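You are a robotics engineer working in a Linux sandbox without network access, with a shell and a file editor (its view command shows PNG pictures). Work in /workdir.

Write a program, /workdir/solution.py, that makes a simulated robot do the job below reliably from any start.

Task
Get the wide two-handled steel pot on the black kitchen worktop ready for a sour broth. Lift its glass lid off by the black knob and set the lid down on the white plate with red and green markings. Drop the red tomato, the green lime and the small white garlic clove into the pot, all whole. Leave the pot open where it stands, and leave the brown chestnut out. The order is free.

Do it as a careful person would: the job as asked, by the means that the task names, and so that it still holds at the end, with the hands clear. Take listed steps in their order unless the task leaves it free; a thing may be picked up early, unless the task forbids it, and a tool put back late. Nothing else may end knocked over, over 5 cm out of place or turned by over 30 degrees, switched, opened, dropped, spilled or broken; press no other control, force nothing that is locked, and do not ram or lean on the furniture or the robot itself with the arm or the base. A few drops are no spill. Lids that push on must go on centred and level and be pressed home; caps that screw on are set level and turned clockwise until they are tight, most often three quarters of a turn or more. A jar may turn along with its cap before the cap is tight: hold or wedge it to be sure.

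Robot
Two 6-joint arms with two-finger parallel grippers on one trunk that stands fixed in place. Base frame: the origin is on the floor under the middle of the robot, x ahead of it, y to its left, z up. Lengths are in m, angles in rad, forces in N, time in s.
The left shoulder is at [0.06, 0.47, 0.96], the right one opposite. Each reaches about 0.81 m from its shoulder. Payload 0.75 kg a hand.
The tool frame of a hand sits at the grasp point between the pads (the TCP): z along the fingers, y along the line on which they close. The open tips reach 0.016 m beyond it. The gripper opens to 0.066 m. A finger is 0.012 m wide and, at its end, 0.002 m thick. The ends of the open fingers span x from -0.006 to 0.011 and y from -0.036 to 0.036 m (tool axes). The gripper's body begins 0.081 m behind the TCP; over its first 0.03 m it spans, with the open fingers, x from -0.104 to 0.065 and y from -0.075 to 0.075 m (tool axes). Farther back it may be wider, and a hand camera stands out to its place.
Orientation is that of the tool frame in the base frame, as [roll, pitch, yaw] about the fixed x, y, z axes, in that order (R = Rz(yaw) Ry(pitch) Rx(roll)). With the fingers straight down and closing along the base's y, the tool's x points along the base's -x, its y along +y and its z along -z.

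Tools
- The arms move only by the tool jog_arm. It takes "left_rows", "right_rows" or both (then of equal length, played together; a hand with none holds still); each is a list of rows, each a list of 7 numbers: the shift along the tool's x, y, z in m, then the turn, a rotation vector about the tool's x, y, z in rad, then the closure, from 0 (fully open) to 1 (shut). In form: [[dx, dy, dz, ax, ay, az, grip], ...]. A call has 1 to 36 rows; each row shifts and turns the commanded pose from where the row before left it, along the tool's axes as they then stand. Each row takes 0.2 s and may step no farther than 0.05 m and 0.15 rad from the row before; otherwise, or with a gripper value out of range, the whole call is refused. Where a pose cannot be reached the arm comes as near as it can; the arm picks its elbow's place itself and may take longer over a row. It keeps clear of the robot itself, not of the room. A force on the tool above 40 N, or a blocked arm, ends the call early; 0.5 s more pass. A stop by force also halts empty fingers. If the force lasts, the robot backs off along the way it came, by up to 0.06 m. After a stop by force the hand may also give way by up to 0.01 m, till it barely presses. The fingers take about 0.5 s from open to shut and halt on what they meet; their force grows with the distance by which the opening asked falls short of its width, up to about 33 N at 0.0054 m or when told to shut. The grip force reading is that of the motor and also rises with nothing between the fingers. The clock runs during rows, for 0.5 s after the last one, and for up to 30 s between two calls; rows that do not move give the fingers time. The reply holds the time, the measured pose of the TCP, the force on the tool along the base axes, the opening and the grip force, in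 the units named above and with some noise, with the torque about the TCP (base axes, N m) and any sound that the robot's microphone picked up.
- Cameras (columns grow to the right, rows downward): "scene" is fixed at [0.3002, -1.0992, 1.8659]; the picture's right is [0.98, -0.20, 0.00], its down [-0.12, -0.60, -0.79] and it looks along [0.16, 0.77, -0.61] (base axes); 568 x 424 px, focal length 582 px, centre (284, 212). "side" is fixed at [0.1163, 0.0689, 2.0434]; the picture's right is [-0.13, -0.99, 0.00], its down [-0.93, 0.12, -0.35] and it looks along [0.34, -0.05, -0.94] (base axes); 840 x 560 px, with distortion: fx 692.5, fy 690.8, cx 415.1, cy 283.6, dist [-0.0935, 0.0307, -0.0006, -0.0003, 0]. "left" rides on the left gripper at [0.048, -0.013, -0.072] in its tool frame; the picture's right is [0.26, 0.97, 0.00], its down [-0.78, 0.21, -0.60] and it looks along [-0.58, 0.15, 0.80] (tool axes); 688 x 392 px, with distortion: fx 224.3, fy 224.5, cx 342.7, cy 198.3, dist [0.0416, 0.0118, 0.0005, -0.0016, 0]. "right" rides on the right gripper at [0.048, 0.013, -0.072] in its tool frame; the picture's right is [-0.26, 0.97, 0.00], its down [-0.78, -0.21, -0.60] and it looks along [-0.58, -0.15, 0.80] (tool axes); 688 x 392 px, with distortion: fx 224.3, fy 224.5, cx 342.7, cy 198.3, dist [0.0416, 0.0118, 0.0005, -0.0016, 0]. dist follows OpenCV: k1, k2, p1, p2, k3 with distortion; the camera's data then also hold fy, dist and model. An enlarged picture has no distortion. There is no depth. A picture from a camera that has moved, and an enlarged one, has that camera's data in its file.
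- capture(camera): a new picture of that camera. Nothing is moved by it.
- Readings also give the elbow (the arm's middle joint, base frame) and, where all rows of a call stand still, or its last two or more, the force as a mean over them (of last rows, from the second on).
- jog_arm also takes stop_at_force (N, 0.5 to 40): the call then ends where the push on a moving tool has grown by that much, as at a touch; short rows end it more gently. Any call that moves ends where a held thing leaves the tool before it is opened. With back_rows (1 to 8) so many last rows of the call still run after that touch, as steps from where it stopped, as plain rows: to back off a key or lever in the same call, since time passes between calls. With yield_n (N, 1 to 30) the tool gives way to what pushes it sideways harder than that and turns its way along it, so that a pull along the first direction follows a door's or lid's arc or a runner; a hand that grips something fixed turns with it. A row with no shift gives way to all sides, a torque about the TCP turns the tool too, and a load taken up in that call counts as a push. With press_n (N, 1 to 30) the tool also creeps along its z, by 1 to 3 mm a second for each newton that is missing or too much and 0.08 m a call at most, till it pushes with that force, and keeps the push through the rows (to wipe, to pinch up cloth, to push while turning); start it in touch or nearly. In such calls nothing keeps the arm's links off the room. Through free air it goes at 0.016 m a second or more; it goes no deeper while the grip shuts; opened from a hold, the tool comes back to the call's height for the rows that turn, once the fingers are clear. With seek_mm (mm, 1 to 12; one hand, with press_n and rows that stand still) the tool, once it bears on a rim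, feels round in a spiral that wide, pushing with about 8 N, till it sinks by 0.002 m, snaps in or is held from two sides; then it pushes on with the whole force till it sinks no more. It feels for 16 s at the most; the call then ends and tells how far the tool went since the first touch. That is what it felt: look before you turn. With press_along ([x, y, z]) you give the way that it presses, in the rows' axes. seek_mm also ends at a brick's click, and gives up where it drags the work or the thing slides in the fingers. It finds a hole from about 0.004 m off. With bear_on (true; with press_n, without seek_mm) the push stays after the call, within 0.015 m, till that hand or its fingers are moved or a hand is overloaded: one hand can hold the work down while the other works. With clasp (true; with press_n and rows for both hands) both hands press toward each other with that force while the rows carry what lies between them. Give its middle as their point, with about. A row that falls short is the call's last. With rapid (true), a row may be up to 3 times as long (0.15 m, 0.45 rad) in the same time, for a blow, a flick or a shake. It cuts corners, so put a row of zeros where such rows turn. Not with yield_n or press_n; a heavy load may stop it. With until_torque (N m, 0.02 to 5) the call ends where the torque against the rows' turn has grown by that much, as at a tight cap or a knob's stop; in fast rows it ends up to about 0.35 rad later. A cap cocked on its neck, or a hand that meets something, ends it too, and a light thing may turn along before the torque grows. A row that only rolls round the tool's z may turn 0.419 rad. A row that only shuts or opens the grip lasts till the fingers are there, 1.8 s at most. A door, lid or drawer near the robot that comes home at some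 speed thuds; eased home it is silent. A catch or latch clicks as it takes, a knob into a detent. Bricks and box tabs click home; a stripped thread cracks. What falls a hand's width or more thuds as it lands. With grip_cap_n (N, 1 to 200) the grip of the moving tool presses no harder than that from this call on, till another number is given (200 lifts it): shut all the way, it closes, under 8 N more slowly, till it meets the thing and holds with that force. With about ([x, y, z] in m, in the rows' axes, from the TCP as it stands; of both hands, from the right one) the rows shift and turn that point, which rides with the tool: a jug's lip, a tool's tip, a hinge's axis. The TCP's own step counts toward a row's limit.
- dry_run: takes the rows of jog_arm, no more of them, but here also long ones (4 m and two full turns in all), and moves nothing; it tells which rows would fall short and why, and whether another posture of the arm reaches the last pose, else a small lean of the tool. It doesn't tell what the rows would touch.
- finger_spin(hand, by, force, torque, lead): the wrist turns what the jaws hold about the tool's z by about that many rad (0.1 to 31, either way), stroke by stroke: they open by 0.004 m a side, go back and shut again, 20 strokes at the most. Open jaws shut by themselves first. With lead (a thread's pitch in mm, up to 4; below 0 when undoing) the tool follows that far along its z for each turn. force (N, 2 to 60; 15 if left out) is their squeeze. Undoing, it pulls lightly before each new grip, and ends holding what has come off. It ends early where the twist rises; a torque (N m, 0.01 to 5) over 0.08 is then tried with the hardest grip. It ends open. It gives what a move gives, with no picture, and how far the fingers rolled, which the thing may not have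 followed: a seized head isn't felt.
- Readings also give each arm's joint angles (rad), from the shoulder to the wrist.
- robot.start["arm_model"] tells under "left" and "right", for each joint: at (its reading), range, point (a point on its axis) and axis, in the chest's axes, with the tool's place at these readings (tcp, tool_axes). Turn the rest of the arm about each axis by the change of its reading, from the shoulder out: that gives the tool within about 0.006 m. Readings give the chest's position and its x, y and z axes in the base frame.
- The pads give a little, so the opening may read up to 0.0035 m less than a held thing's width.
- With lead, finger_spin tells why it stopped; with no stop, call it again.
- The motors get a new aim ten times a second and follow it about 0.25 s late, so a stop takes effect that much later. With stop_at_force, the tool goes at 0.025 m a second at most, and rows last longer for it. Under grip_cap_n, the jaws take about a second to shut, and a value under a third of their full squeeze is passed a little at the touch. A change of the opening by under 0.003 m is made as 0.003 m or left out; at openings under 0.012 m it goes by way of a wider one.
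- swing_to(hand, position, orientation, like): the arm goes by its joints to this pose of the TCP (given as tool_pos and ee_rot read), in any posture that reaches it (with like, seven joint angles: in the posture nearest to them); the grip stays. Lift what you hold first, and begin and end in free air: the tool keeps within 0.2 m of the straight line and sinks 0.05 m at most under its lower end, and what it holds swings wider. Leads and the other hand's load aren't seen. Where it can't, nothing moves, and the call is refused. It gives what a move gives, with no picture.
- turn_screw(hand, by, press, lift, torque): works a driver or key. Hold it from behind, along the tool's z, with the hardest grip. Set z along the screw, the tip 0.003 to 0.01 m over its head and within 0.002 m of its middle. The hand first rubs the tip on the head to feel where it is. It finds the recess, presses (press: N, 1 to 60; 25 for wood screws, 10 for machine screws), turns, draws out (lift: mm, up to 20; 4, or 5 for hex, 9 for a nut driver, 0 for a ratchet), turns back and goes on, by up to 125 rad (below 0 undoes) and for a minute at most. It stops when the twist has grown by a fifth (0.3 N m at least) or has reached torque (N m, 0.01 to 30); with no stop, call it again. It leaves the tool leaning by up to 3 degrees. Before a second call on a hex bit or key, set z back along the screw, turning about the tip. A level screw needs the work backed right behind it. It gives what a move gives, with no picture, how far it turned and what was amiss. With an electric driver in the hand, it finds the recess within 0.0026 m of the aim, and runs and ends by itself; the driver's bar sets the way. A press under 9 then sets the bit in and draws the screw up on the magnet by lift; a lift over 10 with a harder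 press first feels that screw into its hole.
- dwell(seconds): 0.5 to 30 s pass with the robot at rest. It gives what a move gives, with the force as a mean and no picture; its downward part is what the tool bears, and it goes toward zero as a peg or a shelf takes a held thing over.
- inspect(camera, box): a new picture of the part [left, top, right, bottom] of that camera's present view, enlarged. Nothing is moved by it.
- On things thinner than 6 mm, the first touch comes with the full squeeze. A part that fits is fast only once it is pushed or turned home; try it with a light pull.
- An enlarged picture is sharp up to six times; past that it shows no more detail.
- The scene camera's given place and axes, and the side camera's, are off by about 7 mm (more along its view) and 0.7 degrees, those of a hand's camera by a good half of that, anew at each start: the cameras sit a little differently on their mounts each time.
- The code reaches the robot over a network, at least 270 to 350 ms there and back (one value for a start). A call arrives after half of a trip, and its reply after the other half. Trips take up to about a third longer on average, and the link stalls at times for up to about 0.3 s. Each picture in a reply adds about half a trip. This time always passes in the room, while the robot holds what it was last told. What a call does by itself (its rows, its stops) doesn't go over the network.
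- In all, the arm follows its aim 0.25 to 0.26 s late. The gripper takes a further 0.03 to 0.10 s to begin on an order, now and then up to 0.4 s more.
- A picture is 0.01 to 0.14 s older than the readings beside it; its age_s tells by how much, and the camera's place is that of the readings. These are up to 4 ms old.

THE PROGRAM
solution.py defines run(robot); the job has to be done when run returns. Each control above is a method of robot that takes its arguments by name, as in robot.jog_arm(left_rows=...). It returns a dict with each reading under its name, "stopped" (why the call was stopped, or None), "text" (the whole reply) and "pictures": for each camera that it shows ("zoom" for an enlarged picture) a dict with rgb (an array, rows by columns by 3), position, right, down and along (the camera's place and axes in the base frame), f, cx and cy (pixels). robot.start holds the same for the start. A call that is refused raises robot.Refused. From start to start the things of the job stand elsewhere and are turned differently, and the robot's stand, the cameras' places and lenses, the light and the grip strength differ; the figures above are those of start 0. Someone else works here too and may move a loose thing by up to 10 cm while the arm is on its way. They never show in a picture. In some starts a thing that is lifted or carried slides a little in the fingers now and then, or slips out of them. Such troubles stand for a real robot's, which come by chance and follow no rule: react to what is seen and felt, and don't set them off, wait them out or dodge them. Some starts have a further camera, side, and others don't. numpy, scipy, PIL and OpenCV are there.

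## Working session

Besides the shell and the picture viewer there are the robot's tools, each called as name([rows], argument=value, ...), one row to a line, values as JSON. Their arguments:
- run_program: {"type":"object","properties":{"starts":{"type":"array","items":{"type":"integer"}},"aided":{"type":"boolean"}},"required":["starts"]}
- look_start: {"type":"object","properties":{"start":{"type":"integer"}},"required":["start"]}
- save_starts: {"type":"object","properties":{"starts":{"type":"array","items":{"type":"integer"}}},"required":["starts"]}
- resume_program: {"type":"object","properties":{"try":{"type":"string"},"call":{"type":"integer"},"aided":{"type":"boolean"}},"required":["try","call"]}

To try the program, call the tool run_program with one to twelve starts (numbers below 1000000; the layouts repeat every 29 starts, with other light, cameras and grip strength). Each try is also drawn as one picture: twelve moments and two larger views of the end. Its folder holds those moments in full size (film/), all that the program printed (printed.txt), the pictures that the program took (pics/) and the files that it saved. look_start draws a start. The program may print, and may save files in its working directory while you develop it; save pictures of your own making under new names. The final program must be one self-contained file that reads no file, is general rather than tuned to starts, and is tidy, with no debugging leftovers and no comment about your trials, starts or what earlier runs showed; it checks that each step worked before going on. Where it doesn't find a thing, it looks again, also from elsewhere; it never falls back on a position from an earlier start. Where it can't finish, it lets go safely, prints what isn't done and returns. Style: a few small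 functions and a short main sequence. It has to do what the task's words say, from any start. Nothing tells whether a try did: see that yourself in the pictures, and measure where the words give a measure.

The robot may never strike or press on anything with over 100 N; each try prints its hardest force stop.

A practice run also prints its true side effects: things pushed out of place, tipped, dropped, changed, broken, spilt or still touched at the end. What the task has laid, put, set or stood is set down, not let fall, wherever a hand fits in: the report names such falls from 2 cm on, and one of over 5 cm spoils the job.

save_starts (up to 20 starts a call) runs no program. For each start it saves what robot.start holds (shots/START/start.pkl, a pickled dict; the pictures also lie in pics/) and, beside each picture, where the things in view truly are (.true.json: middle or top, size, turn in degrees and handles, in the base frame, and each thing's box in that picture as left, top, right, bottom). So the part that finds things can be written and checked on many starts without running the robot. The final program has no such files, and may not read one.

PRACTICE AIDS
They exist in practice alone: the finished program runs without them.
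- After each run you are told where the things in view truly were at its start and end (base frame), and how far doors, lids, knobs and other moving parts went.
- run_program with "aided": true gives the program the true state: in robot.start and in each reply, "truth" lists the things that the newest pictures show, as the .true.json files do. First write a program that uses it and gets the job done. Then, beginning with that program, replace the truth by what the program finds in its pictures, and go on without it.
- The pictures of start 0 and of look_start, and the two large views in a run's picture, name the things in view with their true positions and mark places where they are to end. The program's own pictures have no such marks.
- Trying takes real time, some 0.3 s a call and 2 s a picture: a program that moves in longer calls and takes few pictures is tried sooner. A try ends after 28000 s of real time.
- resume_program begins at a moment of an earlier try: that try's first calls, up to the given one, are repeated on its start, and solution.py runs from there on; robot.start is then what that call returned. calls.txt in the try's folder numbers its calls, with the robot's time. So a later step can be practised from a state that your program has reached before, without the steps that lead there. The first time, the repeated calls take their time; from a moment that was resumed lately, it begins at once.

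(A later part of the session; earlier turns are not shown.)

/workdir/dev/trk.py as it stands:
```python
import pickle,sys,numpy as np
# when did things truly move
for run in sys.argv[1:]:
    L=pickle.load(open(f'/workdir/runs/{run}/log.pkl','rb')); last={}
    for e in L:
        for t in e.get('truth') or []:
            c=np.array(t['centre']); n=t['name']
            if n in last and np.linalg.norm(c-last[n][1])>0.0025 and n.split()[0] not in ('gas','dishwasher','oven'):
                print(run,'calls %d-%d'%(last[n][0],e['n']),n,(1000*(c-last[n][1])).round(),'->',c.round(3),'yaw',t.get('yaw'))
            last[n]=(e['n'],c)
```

run_program(starts=[0,58,38,20,23,69,7,50], aided=true)

```text
start 0: the program ran to its end; ended at 534 s after 250 calls; force stops 1, the hardest at 40 N; side effects: none; picture: runs/021_start0/film.png
truly, at the start (base frame, m): steel pot lid middle [0.585, -0.148, 1.028], turned -90.0 degrees; breakfast plate middle [0.59, -0.358, 0.931], turned -90.0 degrees; tomato middle [0.622, 0.056, 0.944], turned -145.0 degrees; steel pot middle [0.585, -0.148, 0.962], turned 0.0 degrees; lime middle [0.52, 0.159, 0.943], turned -116.0 degrees; garlic clove middle [0.497, 0.397, 0.931], turned -63.0 degrees; dishwasher program dial middle [0.5, 0.459, 0.812], turned to 0.0 degrees (shut 0.0, open 240.0); dishwasher power button middle [0.509, 0.522, 0.806], slid to -0.0 (shut 0.0, open 0.002)
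truly, at the end (base frame, m): steel pot lid middle [0.593, -0.363, 0.966], turned -93.0 degrees; breakfast plate middle [0.59, -0.358, 0.931], turned -90.0 degrees; tomato middle [0.605, -0.118, 0.951], turned -142.0 degrees; steel pot middle [0.615, -0.131, 0.962], turned -11.0 degrees; lime middle [0.66, -0.123, 0.947], turned -147.0 degrees; garlic clove middle [0.582, 0.028, 0.931], turned -96.0 degrees; dishwasher program dial middle [0.5, 0.459, 0.812], turned to 0.0 degrees (shut 0.0, open 240.0); dishwasher power button middle [0.509, 0.522, 0.806], slid to -0.0 (shut 0.0, open 0.002)
truly, parts that move: dishwasher program dial turns from 0 (shut) to 240 (open) degrees: 0 at the start, 0 to 0 on the way, 0 at the end; dishwasher power button slides from 0 (shut) to 2 (open) mm: -0 at the start, -0 to -0 on the way, -0 at the end; kitchen top drawer slides from 0 (shut) to 410 (open) mm: 0 at the start, 0 to 0 on the way, 0 at the end; dishwasher start button slides from 0 (shut) to 2 (open) mm: -0 at the start, -0 to -0 on the way, -0 at the end; kettle switch turns from 0 (shut) to 14 (open) degrees: 0 at the start, 0 to 0 on the way, 0 at the end; gas hob front left knob turns from 0 (shut) to 160 (open) degrees: 0 at the start, 0 to 0 on the way, 0 at the end
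layout 0 []
[call 47 stopped: stopped in row 7 (left hand): the held thing left the tool; the commanded pose is now the ]
Trouble: there is no way to the pot for the garlic
[call 150 stopped: stopped in row 5 (right hand): the force on the tool passed its limit at 40 N (the reading]
Trouble: the hand is held up short of the garlic
Trouble: the garlic is not where it was seen
Trouble: the hand is held up short of the garlic
Trouble: the garlic is not where it was seen
Trouble: the hand is held up short of the garlic
Not done: the garlic is not in the pot.
liR liL toL liR gaL gaL gaR gaR gaR gaL gaR gaR calls 250 pictures 77 time 533.0 no side

start 58: the program ran to its end; ended at 170 s after 87 calls; force stops 0; side effects: none; picture: runs/021_start58/film.png
truly, at the start (base frame, m): steel pot lid middle [0.585, -0.148, 1.028], turned -90.0 degrees; breakfast plate middle [0.59, -0.358, 0.931], turned -90.0 degrees; tomato middle [0.622, 0.056, 0.944], turned -145.0 degrees; steel pot middle [0.585, -0.148, 0.962], turned 0.0 degrees; lime middle [0.52, 0.159, 0.943], turned -116.0 degrees; garlic clove middle [0.497, 0.397, 0.931], turned -63.0 degrees; dishwasher program dial middle [0.5, 0.459, 0.812], turned to 0.0 degrees (shut 0.0, open 240.0); dishwasher power button middle [0.509, 0.522, 0.806], slid to -0.0 (shut 0.0, open 0.002)
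truly, at the end (base frame, m): steel pot lid middle [0.597, -0.367, 0.966], turned -92.0 degrees; breakfast plate middle [0.59, -0.359, 0.931], turned -89.0 degrees; tomato middle [0.57, -0.119, 0.948], turned -173.0 degrees; steel pot middle [0.585, -0.148, 0.962], turned 0.0 degrees; lime middle [0.551, -0.183, 0.947], turned 83.0 degrees; garlic clove middle [0.578, -0.072, 0.931], turned 64.0 degrees; dishwasher program dial middle [0.5, 0.459, 0.812], turned to 0.0 degrees (shut 0.0, open 240.0); dishwasher power button middle [0.509, 0.522, 0.806], slid to -0.0 (shut 0.0, open 0.002)
truly, parts that move: dishwasher program dial turns from 0 (shut) to 240 (open) degrees: 0 at the start, 0 to 0 on the way, 0 at the end; dishwasher power button slides from 0 (shut) to 2 (open) mm: -0 at the start, -0 to -0 on the way, -0 at the end; kitchen top drawer slides from 0 (shut) to 410 (open) mm: 0 at the start, 0 to 0 on the way, 0 at the end; kettle switch turns from 0 (shut) to 14 (open) degrees: 0 at the start, 0 to 0 on the way, 0 at the end; gas hob front left knob turns from 0 (shut) to 160 (open) degrees: 0 at the start, 0 to 0 on the way, 0 at the end
layout 0 []
liR toL liL gaL calls 87 pictures 32 time 168.9 no side

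start 38: the program ran to its end; ended at 213 s after 107 calls; force stops 0; side effects: steel pot lid was dropped, not set down; steel pot lid was let fall 9 cm into its place; picture: runs/021_start38/film.png
truly, at the start (base frame, m): steel pot lid middle [0.607, -0.09, 1.028], turned -87.0 degrees; breakfast plate middle [0.59, -0.31, 0.931], turned -90.0 degrees; tomato middle [0.627, 0.155, 0.944], turned 162.0 degrees; steel pot middle [0.607, -0.09, 0.962], turned 3.0 degrees; lime middle [0.626, 0.317, 0.943], turned 100.0 degrees; garlic clove middle [0.502, 0.323, 0.931], turned -10.0 degrees; dishwasher start button middle [0.509, 0.227, 0.806], slid to -0.0 (shut 0.0, open 0.002)
truly, at the end (base frame, m): steel pot lid middle [0.582, -0.297, 0.966], turned -84.0 degrees; breakfast plate middle [0.589, -0.311, 0.931], turned -90.0 degrees; tomato middle [0.605, -0.096, 0.951], turned 156.0 degrees; steel pot middle [0.607, -0.09, 0.962], turned 3.0 degrees; lime middle [0.598, -0.023, 0.951], turned -101.0 degrees; garlic clove middle [0.527, -0.076, 0.931], turned -27.0 degrees; dishwasher program dial middle [0.5, 0.509, 0.812], turned to 0.0 degrees (shut 0.0, open 240.0)
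truly, parts that move: dishwasher start button slides from 0 (shut) to 2 (open) mm: -0 at the start, -0 to -0 on the way, -0 at the end; dishwasher program dial turns from 0 (shut) to 240 (open) degrees: 0 at the start, 0 to 0 on the way, 0 at the end; kitchen top drawer slides from 0 (shut) to 410 (open) mm: 0 at the start, 0 to 0 on the way, 0 at the end; kettle switch turns from 0 (shut) to 14 (open) degrees: 0 at the start, 0 to 0 on the way, 0 at the end; dishwasher power button slides from 0 (shut) to 2 (open) mm: -0 at the start, -0 to -0 on the way, -0 at the end
layout 9 [('lid', 'lose', 0.9)]
Trouble: the lid slipped out of the fingers
liR toL liR gaL liL calls 107 pictures 37 time 212.1 no side

start 20: the program ran to its end; ended at 223 s after 107 calls; force stops 0; side effects: none; picture: runs/021_start20/film.png
truly, at the start (base frame, m): steel pot lid middle [0.585, -0.134, 1.028], turned -90.0 degrees; breakfast plate middle [0.59, -0.344, 0.931], turned -90.0 degrees; tomato middle [0.585, 0.083, 0.944], turned -177.0 degrees; steel pot middle [0.585, -0.134, 0.962], turned 0.0 degrees; lime middle [0.633, 0.156, 0.943], turned -92.0 degrees; garlic clove middle [0.518, 0.272, 0.931], turned -165.0 degrees; dishwasher program dial middle [0.5, 0.459, 0.812], turned to 0.0 degrees (shut 0.0, open 240.0); dishwasher power button middle [0.509, 0.521, 0.806], slid to -0.0 (shut 0.0, open 0.002)
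truly, at the end (base frame, m): steel pot lid middle [0.59, -0.335, 0.966], turned -90.0 degrees; breakfast plate middle [0.59, -0.344, 0.931], turned -90.0 degrees; tomato middle [0.624, -0.178, 0.948], turned -57.0 degrees; steel pot middle [0.585, -0.134, 0.962], turned 0.0 degrees; lime middle [0.552, -0.126, 0.947], turned -118.0 degrees; garlic clove middle [0.575, -0.085, 0.931], turned -129.0 degrees; dishwasher program dial middle [0.5, 0.459, 0.812], turned to 0.0 degrees (shut 0.0, open 240.0); dishwasher power button middle [0.509, 0.521, 0.806], slid to -0.0 (shut 0.0, open 0.002)
truly, parts that move: dishwasher program dial turns from 0 (shut) to 240 (open) degrees: 0 at the start, 0 to 0 on the way, 0 at the end; dishwasher power button slides from 0 (shut) to 2 (open) mm: -0 at the start, -0 to -0 on the way, -0 at the end; kitchen top drawer slides from 0 (shut) to 410 (open) mm: 0 at the start, 0 to 0 on the way, 0 at the end; dishwasher start button slides from 0 (shut) to 2 (open) mm: -0 at the start, -0 to -0 on the way, -0 at the end; kettle switch turns from 0 (shut) to 14 (open) degrees: 0 at the start, 0 to 0 on the way, 0 at the end
layout 20 [('tomato', 'lose', 0.0)]
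Trouble: the tomato slipped out of the fingers
liR toL toL liL gaL calls 107 pictures 37 time 221.8 no side

start 23: the program ran to its end; ended at 179 s after 89 calls; force stops 0; side effects: none; picture: runs/021_start23/film.png
truly, at the start (base frame, m): steel pot lid middle [0.585, -0.073, 1.028], turned -90.0 degrees; breakfast plate middle [0.602, -0.298, 0.931], turned 1.0 degrees; tomato middle [0.663, 0.107, 0.944], turned 36.0 degrees; steel pot middle [0.585, -0.073, 0.962], turned 0.0 degrees; lime middle [0.562, 0.184, 0.943], turned -142.0 degrees; garlic clove middle [0.53, 0.334, 0.931], turned -165.0 degrees
truly, at the end (base frame, m): steel pot lid middle [0.605, -0.295, 0.966], turned -90.0 degrees; breakfast plate middle [0.602, -0.298, 0.931], turned 1.0 degrees; tomato middle [0.57, -0.131, 0.951], turned -160.0 degrees; steel pot middle [0.585, -0.073, 0.962], turned 0.0 degrees; lime middle [0.581, -0.045, 0.947], turned 136.0 degrees; garlic clove middle [0.535, 0.289, 0.932], turned 172.0 degrees
truly, parts that move: dishwasher program dial turns from 0 (shut) to 240 (open) degrees: 0 at the start, 0 to 0 on the way, 0 at the end; kettle switch turns from 0 (shut) to 14 (open) degrees: 0 at the start, 0 to 0 on the way, 0 at the end; dishwasher start button slides from 0 (shut) to 2 (open) mm: -0 at the start, -0 to -0 on the way, -0 at the end; kitchen top drawer slides from 0 (shut) to 410 (open) mm: 0 at the start, 0 to 0 on the way, 0 at the end
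layout 23 [('garlic', 'lose', 0.1)]
Trouble: the garlic slipped out of the fingers
liR liL toL gaL calls 89 pictures 31 time 178.5 no side

start 69: the program ran to its end; ended at 260 s after 128 calls; force stops 0; side effects: none; picture: runs/021_start69/film.png
truly, at the start (base frame, m): steel pot lid middle [0.616, -0.244, 1.028], turned 87.0 degrees; breakfast plate middle [0.59, -0.463, 0.931], turned -90.0 degrees; tomato middle [0.579, -0.002, 0.944], turned 148.0 degrees; steel pot middle [0.616, -0.244, 0.962], turned 177.0 degrees; lime middle [0.612, 0.084, 0.943], turned -88.0 degrees; garlic clove middle [0.521, 0.251, 0.931], turned -11.0 degrees; dishwasher power button middle [0.509, 0.422, 0.806], slid to -0.0 (shut 0.0, open 0.002); dishwasher program dial middle [0.5, 0.359, 0.812], turned to 0.0 degrees (shut 0.0, open 240.0)
truly, at the end (base frame, m): steel pot lid middle [0.592, -0.47, 0.966], turned 85.0 degrees; breakfast plate middle [0.59, -0.463, 0.931], turned -90.0 degrees; tomato middle [0.61, -0.263, 0.948], turned 125.0 degrees; steel pot middle [0.616, -0.244, 0.962], turned 177.0 degrees; lime middle [0.555, -0.268, 0.947], turned -63.0 degrees; garlic clove middle [0.616, -0.222, 0.935], turned -51.0 degrees; gas hob front left knob middle [0.605, 0.725, 0.94], turned to 0.0 degrees (shut 0.0, open 160.0)
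truly, parts that move: dishwasher power button slides from 0 (shut) to 2 (open) mm: -0 at the start, -0 to -0 on the way, -0 at the end; dishwasher program dial turns from 0 (shut) to 240 (open) degrees: 0 at the start, 0 to 0 on the way, 0 at the end; gas hob front left knob turns from 0 (shut) to 160 (open) degrees: 0 at the start, 0 to 0 on the way, 0 at the end; kitchen top drawer slides from 0 (shut) to 410 (open) mm: 0 at the start, 0 to 0 on the way, 0 at the end; kettle switch turns from 0 (shut) to 14 (open) degrees: 0 at the start, 0 to 0 on the way, 0 at the end; dishwasher start button slides from 0 (shut) to 2 (open) mm: -0 at the start, -0 to -0 on the way, -0 at the end
layout 11 []
liR toR liL liR gaL gaR calls 128 pictures 42 time 259.4 no side

start 7: the program ran to its end; ended at 174 s after 88 calls; force stops 0; side effects: none; picture: runs/021_start7/film.png
truly, at the start (base frame, m): steel pot lid middle [0.619, -0.086, 1.028], turned 53.0 degrees; breakfast plate middle [0.59, -0.369, 0.931], turned -90.0 degrees; tomato middle [0.575, 0.205, 0.944], turned -140.0 degrees; steel pot middle [0.619, -0.086, 0.962], turned 143.0 degrees; lime middle [0.685, 0.249, 0.943], turned -146.0 degrees; garlic clove middle [0.617, 0.322, 0.931], turned -152.0 degrees
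truly, at the end (base frame, m): steel pot lid middle [0.587, -0.374, 0.966], turned 51.0 degrees; breakfast plate middle [0.59, -0.369, 0.931], turned -90.0 degrees; tomato middle [0.623, -0.148, 0.95], turned -152.0 degrees; steel pot middle [0.62, -0.087, 0.962], turned 143.0 degrees; lime middle [0.593, -0.059, 0.947], turned 158.0 degrees; garlic clove middle [0.543, -0.091, 0.931], turned -114.0 degrees
truly, parts that move: dishwasher program dial turns from 0 (shut) to 240 (open) degrees: 0 at the start, 0 to 0 on the way, 0 at the end; kettle switch turns from 0 (shut) to 14 (open) degrees: 0 at the start, 0 to 0 on the way, 0 at the end; kitchen top drawer slides from 0 (shut) to 410 (open) mm: 0 at the start, 0 to 0 on the way, 0 at the end
layout 7 []
liR toL gaL liL calls 88 pictures 32 time 173.3 no side

start 50: the program ran to its end; ended at 298 s after 142 calls; force stops 3, the hardest at 40 N; side effects: none; picture: runs/021_start50/film.png
truly, at the start (base frame, m): steel pot lid middle [0.585, -0.139, 1.028], turned -90.0 degrees; breakfast plate middle [0.618, -0.405, 0.931], turned -93.0 degrees; tomato middle [0.583, 0.061, 0.944], turned 127.0 degrees; steel pot middle [0.585, -0.139, 0.962], turned 0.0 degrees; lime middle [0.587, 0.178, 0.943], turned 39.0 degrees; garlic clove middle [0.599, 0.352, 0.931], turned 179.0 degrees; dishwasher power button middle [0.509, 0.422, 0.806], slid to -0.0 (shut 0.0, open 0.002); dishwasher program dial middle [0.5, 0.359, 0.812], turned to 0.0 degrees (shut 0.0, open 240.0)
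truly, at the end (base frame, m): steel pot lid middle [0.626, -0.417, 0.966], turned -93.0 degrees; breakfast plate middle [0.618, -0.405, 0.931], turned -92.0 degrees; tomato middle [0.542, -0.186, 0.952], turned 131.0 degrees; steel pot middle [0.585, -0.139, 0.962], turned 0.0 degrees; lime middle [0.603, -0.098, 0.947], turned -70.0 degrees; garlic clove middle [0.553, -0.099, 0.934], turned 120.0 degrees; dishwasher program dial middle [0.5, 0.359, 0.812], turned to 0.0 degrees (shut 0.0, open 240.0); gas hob front left knob middle [0.605, 0.725, 0.94], turned to 0.0 degrees (shut 0.0, open 160.0)
truly, parts that move: dishwasher power button slides from 0 (shut) to 2 (open) mm: -0 at the start, -0 to -0 on the way, -0 at the end; dishwasher program dial turns from 0 (shut) to 240 (open) degrees: 0 at the start, 0 to 0 on the way, 0 at the end; gas hob front left knob turns from 0 (shut) to 160 (open) degrees: 0 at the start, 0 to 0 on the way, 0 at the end; kitchen top drawer slides from 0 (shut) to 410 (open) mm: 0 at the start, 0 to 0 on the way, 0 at the end; kettle switch turns from 0 (shut) to 14 (open) degrees: 0 at the start, 0 to 0 on the way, 0 at the end; gas hob back left knob turns from 0 (shut) to 160 (open) degrees: 0 at the start, 0 to 0 on the way, 0 at the end; gas hob back right knob turns from 0 (shut) to 160 (open) degrees: 0 at the start, 0 to 0 on the way, 0 at the end
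layout 21 []
Trouble: the tomato is not where it was seen
Trouble: there is no way to the pot for the lime
[call 136 stopped: stopped in row 3 (left hand): the force on the tool passed its limit at 40 N (the readings]
[call 137 stopped: stopped in row 3 (left hand): the force on the tool passed its limit at 40 N (the readings]
[call 138 stopped: stopped in row 3 (left hand): the force on the tool passed its limit at 40 N (the readings]
liR toL gaL liL toL toR liL calls 142 pictures 46 time 297.3 no side
```

```bash
cd /workdir/dev; python trk.py 021_start0 | head -24 | cut -c12-; awk '/STEP/{n++} n>=2 && n<=5' ../runs/021_start0/notes.txt | grep -v -E " see (che|pla|gar)|offset" | cut -c1-170 | head -70
```

```text
calls 20-21 steel pot lid [-2.  1. 35.] -> [ 0.584 -0.148  1.063] yaw -90.0
calls 21-22 steel pot lid [   8. -216.    4.] -> [ 0.592 -0.364  1.067] yaw -93.0
calls 23-24 steel pot lid [  1.  -4. -87.] -> [ 0.593 -0.368  0.979] yaw -93.0
calls 24-25 steel pot lid [  0.   5. -13.] -> [ 0.593 -0.363  0.966] yaw -92.0
calls 43-44 lime [ -2.  -1. 114.] -> [0.519 0.156 1.057] yaw -111.0
calls 44-45 lime [   8. -101.    6.] -> [0.527 0.055 1.063] yaw -68.0
calls 45-46 lime [   5.   -4. -100.] -> [0.532 0.051 0.963] yaw -67.0
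calls 46-47 lime [  2.  -1. -20.] -> [0.534 0.05  0.943] yaw -59.0
calls 49-50 lime [ -7. -10.   0.] -> [0.529 0.037 0.943] yaw -57.0
calls 65-66 tomato [-30.  21. 110.] -> [0.592 0.076 1.055] yaw -145.0
calls 66-67 tomato [ -49. -177.   14.] -> [ 0.543 -0.101  1.069] yaw -131.0
calls 68-69 tomato [ 11. -15. -36.] -> [ 0.555 -0.116  1.032] yaw -131.0
calls 69-70 tomato [ 19. -22. -81.] -> [ 0.574 -0.138  0.951] yaw -131.0
calls 83-84 lime [ 2. -3.  0.] -> [0.531 0.033 0.943] yaw -56.0
calls 85-86 lime [-20. -15. 116.] -> [0.511 0.018 1.059] yaw -57.0
calls 86-87 lime [  82. -187.    3.] -> [ 0.593 -0.169  1.062] yaw -49.0
calls 88-89 lime [  8.   2. -50.] -> [ 0.6   -0.167  1.012] yaw -48.0
calls 89-90 lime [ 28.  35. -65.] -> [ 0.628 -0.132  0.947] yaw -136.0
calls 105-106 garlic clove [ -4.  -2. 121.] -> [0.494 0.397 1.052] yaw -64.0
calls 106-107 garlic clove [ 2.  2. -6.] -> [0.496 0.399 1.046] yaw -63.0
calls 107-108 garlic clove [ -2.  -1. -96.] -> [0.494 0.398 0.95 ] yaw -64.0
calls 108-109 garlic clove [ 4.  0. -1.] -> [0.498 0.398 0.949] yaw -63.0
calls 109-110 garlic clove [ -2.  -1. -18.] -> [0.496 0.397 0.931] yaw -64.0
calls 129-130 garlic clove [ -6.  -4. 122.] -> [0.49  0.393 1.054] yaw -65.0
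[30] STEP left lime goal [0.522, 0.02, 0.943] tilt 32 bend 1.03 room 0.037 front 0.482 cpu 7.7
[31]   move l move2 [0.506, 0.186, 1.12] err [-0.1, 0.1, 0.9] bend 0.63 sag [-1, 20, -2, 4, 4, -4] w 0.0659
[32]   move l move2 [0.506, 0.186, 1.044] err [1.9, 0.6, 0.8] bend 0.96 sag [1, 23, -9, 6, 5, 3] w 0.0659
[33]   see pot ([0.578, -0.171, 1.005], 0.55, [-7.0, -23.2, 0.0]) 
[33]   see tomato ([0.614, 0.035, 0.943], 0.51, [-7.9, -21.0, 0.0]) 
[33]   see lime ([0.51, 0.127, 0.943], 0.55, [-9.7, -32.1, 0.0]) 
[33]   see lid ([0.59, -0.376, 0.989], 0.59, [-2.9, -12.9, -1.0]) 
[34] LOOK lime [0.52, 0.161, 0.941] score 0.62 range 0.172 from guess [9.7, 35.2, -2.1] ('from truth', [0.5, 2.5, -2.1])
[35]   move l move2 [0.508, 0.154, 0.993] err [-1.7, -0.5, -1.3] bend 1.07 sag [-1, 18, 4, 4, -4, 3] w 0.0659
[36] LOOK lime [0.509, 0.128, 0.945] score 0.63 range 0.128 from guess [-1.5, 2.0, 2.0] ('from truth', [-10.8, -30.7, 2.0])
[37]   move l move2 [0.51, 0.14, 0.97] err [0.6, 1.8, -0.6] bend 1.08 sag [3, 21, 0, 3, 4, -4] w 0.0659
[38] LOOK lime [0.511, 0.126, 0.942] score 0.58 range 0.109 from guess [0.7, -0.5, -0.8] ('from truth', [-8.6, -33.2, -0.8])
[39]   move l move2 [0.511, 0.122, 0.942] err [0.8, -2.0, 2.8] bend 1.08 sag [-2, 21, -12, 13, 7, -7] w 0.0659
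[40]   move l move2 [0.511, 0.122, 0.942] err [-0.9, 0.9, -3.1] bend 1.10 sag [0, 22, -1, 7, 0, -2] w 0.0659
[41]   move l move2 [0.511, 0.122, 0.942] err [0.2, 1.0, 2.1] bend 1.08 sag [1, 22, -11, 12, 14, -6] w 0.0659
[42] GRIP left 1.0 w 0.0474 [0.512, 0.123, 0.944]
[43] GRIP left 1.0 w 0.0481 [0.512, 0.123, 0.944]
[44]   move l move2 [0.511, 0.122, 1.06] err [-0.5, -0.3, -3.1] bend 0.76 sag [0, 24, -4, 13, 11, 0] w 0.0481
[45]   move l move2 [0.518, 0.024, 1.06] err [1.2, -3.0, 0.5] bend 0.57 sag [-2, 30, -12, 11, 3, 1] w 0.0481
[46]   move l move2 [0.525, 0.017, 0.962] err [-1.3, 1.3, -1.2] bend 0.85 sag [-2, 31, -15, 11, 17, -6] w 0.0481
[47] STOP stopped in row 7 (left hand): the held thing left the tool; the commanded pose is now the measured one
[47] says: stopped in row 7 (left hand): the held thing left the tool; the commanded pose is now the measured one
[48]   move l move2 [0.525, 0.017, 0.936] err [0.2, -0.0, -0.4] bend 0.90 sag [-2, 34, -21, 13, 23, -11] w 0.0440
[49]   move l move2 [0.525, 0.017, 0.93] err [0.9, -1.7, 5.4] bend 0.92 sag [-2, 28, -22, 11, 15, -3] w 0.0440
[50] GRIP left 0.0 w 0.0655 [0.521, 0.01, 0.936]
[51]   move l move2 [0.518, 0.024, 1.06] err [-0.8, -2.4, -8.3] bend 0.56 sag [-6, 52, -46, 10, 38, -6] w 0.0659
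[52]   move l move2 [0.485, 0.049, 1.12] err [0.7, -0.4, 1.2] bend 0.58 sag [-4, 48, -40, 5, 28, -5] w 0.0659
[53]   move l move2 [0.371, 0.433, 1.171] err [-9.9, -5.2, 2.4] bend 1.85 sag [-36, 2, -7, 37, 12, -36] w 0.0659
[54]   see lid ([0.59, -0.376, 0.989], 0.58, [-2.6, -12.9, -1.0]) 
[54]   see pot ([0.577, -0.171, 1.005], 0.56, [-7.5, -22.7, 0.0]) 
[54]   see tomato ([0.615, 0.035, 0.943], 0.51, [-7.5, -20.5, 0.0]) 
[54]   see lime ([0.522, 0.008, 0.943], 0.54, [-6.9, -29.0, 0.0]) 
[54] STEP left tomato goal None tilt 50 bend 0.64 room 0.020 front 0.482 cpu 0.3
[55]   move l move2 [0.577, 0.117, 1.12] err [0.0, -0.7, -3.3] bend 0.66 sag [-5, 27, -7, 20, 10, -14] w 0.0659
[56]   move l move2 [0.577, 0.117, 1.022] err [0.8, 1.4, -0.6] bend 1.02 sag [-4, 26, -6, 26, 7, -19] w 0.0659
[57]   see pot ([0.578, -0.171, 1.005], 0.56, [-7.0, -23.2, 0.0]) 
[57]   see tomato ([0.614, 0.035, 0.943], 0.52, [-7.5, -20.5, 0.0]) 
[57]   see lid ([0.59, -0.375, 0.989], 0.58, [-2.6, -12.3, -1.0]) 
[57]   see lime ([0.522, 0.008, 0.943], 0.54, [-6.8, -29.0, 0.0]) 
[58] LOOK tomato [0.611, 0.02, 0.94] score 0.64 range 0.206 from guess [-3.6, -15.8, -3.2] ('from truth', [-11.1, -36.3, -3.2])
[59]   move l move2 [0.596, 0.075, 0.984] err [2.9, -0.0, -1.7] bend 0.84 sag [-3, 37, -19, 31, 7, -28] w 0.0659
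[60] LOOK tomato [0.617, 0.036, 0.945] score 0.56 range 0.133 from guess [2.6, 0.6, 1.8] ('from truth', [-4.9, -20.0, 1.8])
[61]   move l move2 [0.605, 0.057, 0.967] err [-1.7, 0.6, 0.4] bend 0.75 sag [-3, 28, -5, 26, 3, -24] w 0.0659
[62] LOOK tomato [0.615, 0.036, 0.944] score 0.52 range 0.111 from guess [0.7, 0.3, 0.5] ('from truth', [-6.7, -20.3, 0.5])
[63]   move l move2 [0.615, 0.034, 0.945] err [0.3, 0.1, 0.0] bend 0.54 sag [-2, 39, -30, 38, 25, -33] w 0.0659
[64] GRIP left 1.0 w 0.0514 [0.616, 0.032, 0.945]
[65] GRIP left 1.0 w 0.0522 [0.616, 0.032, 0.945]
[66]   move l move2 [0.586, 0.055, 1.06] err [-0.1, -3.3, -5.5] bend 0.58 sag [-6, 48, -27, 30, 16, -27] w 0.0522
[67]   move l move2 [0.539, -0.124, 1.06] err [1.3, 1.6, 5.3] bend 0.57 sag [-3, 43, -33, 34, 21, -27] w 0.0522
[68]   see pot ([0.578, -0.171, 1.005], 0.54, [-7.0, -23.2, 0.0]) 
[69]   move l move2 [0.552, -0.139, 1.035] err [-0.4, 1.7, -6.5] bend 0.42 sag [-1, 38, -10, 19, 19, -13] w 0.0522
[70] GRIP left 0.0 w 0.0659 [0.552, -0.138, 1.031]
[71]   move l move2 [0.539, -0.124, 1.06] err [2.1, -1.4, -3.6] bend 0.56 sag [-2, 53, -27, 43, 22, -34] w 0.0659
[72]   move l move2 [0.527, -0.109, 1.12] err [-2.2, -1.7, 3.0] bend 0.56 sag [-3, 53, -37, 16, 31, -8] w 0.0659
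[73]   move l move2 [0.371, 0.448, 1.172] err [-12.1, -8.8, 5.6] bend 1.85 sag [-55, -2, -6, 60, 17, -60] w 0.0659
[74]   see lid ([0.59, -0.375, 0.989], 0.58, [-2.6, -12.3, -1.0]) 
[74]   see pot ([0.578, -0.171, 1.005], 0.56, [-7.5, -23.2, 0.0]) 
[74]   see tomato ([0.571, -0.151, 0.943], 0.36, [-3.2, -13.0, -7.0]) in pot
[74]   see lime ([0.523, 0.008, 0.943], 0.54, [-6.4, -29.1, 0.0]) 
[74] STEP right lime goal None tilt 50 bend 0.71 room 0.024 front 0.482 cpu 1.4
[75]   move r move2 [0.439, -0.017, 1.12] err [-1.0, -0.8, -0.6] bend 0.75 sag [1, 17, 7, -1, 5, -2] w 0.0659
[76]   move r move2 [0.439, -0.017, 1.021] err [-1.8, 2.1, -1.3] bend 1.07 sag [5, 17, 13, -6, -4, 3] w 0.0659
[77]   see pot ([0.578, -0.171, 1.005], 0.56, [-7.5, -23.2, 0.0]) 
[77]   see lid ([0.591, -0.375, 0.989], 0.59, [-2.2, -11.7, -1.0]) 
[77]   see lime ([0.522, 0.009, 0.943], 0.53, [-6.8, -28.1, 0.0]) 
[78] LOOK lime [0.526, 0.005, 0.945] score 0.58 range 0.200 from guess [2.9, -2.9, 2.0] ('from truth', [-3.4, -32.0, 2.0])
[79]   move r move2 [0.483, -0.004, 0.982] err [0.8, -0.4, 0.8] bend 0.92 sag [4, 20, 6, -3, 3, 1] w 0.0659
[80] LOOK lime [0.524, 0.011, 0.944] score 0.55 range 0.141 from guess [1.4, 3.3, 0.9] ('from truth', [-4.9, -25.8, 0.9])
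[81]   move r move2 [0.502, 0.002, 0.965] err [-0.1, -0.4, -1.9] bend 0.81 sag [5, 23, 5, -4, 6, 7] w 0.0659
[82] LOOK lime [0.522, 0.009, 0.943] score 0.48 range 0.115 from guess [-0.2, 1.3, 0.0] ('from truth', [-6.6, -27.8, 0.0])
```

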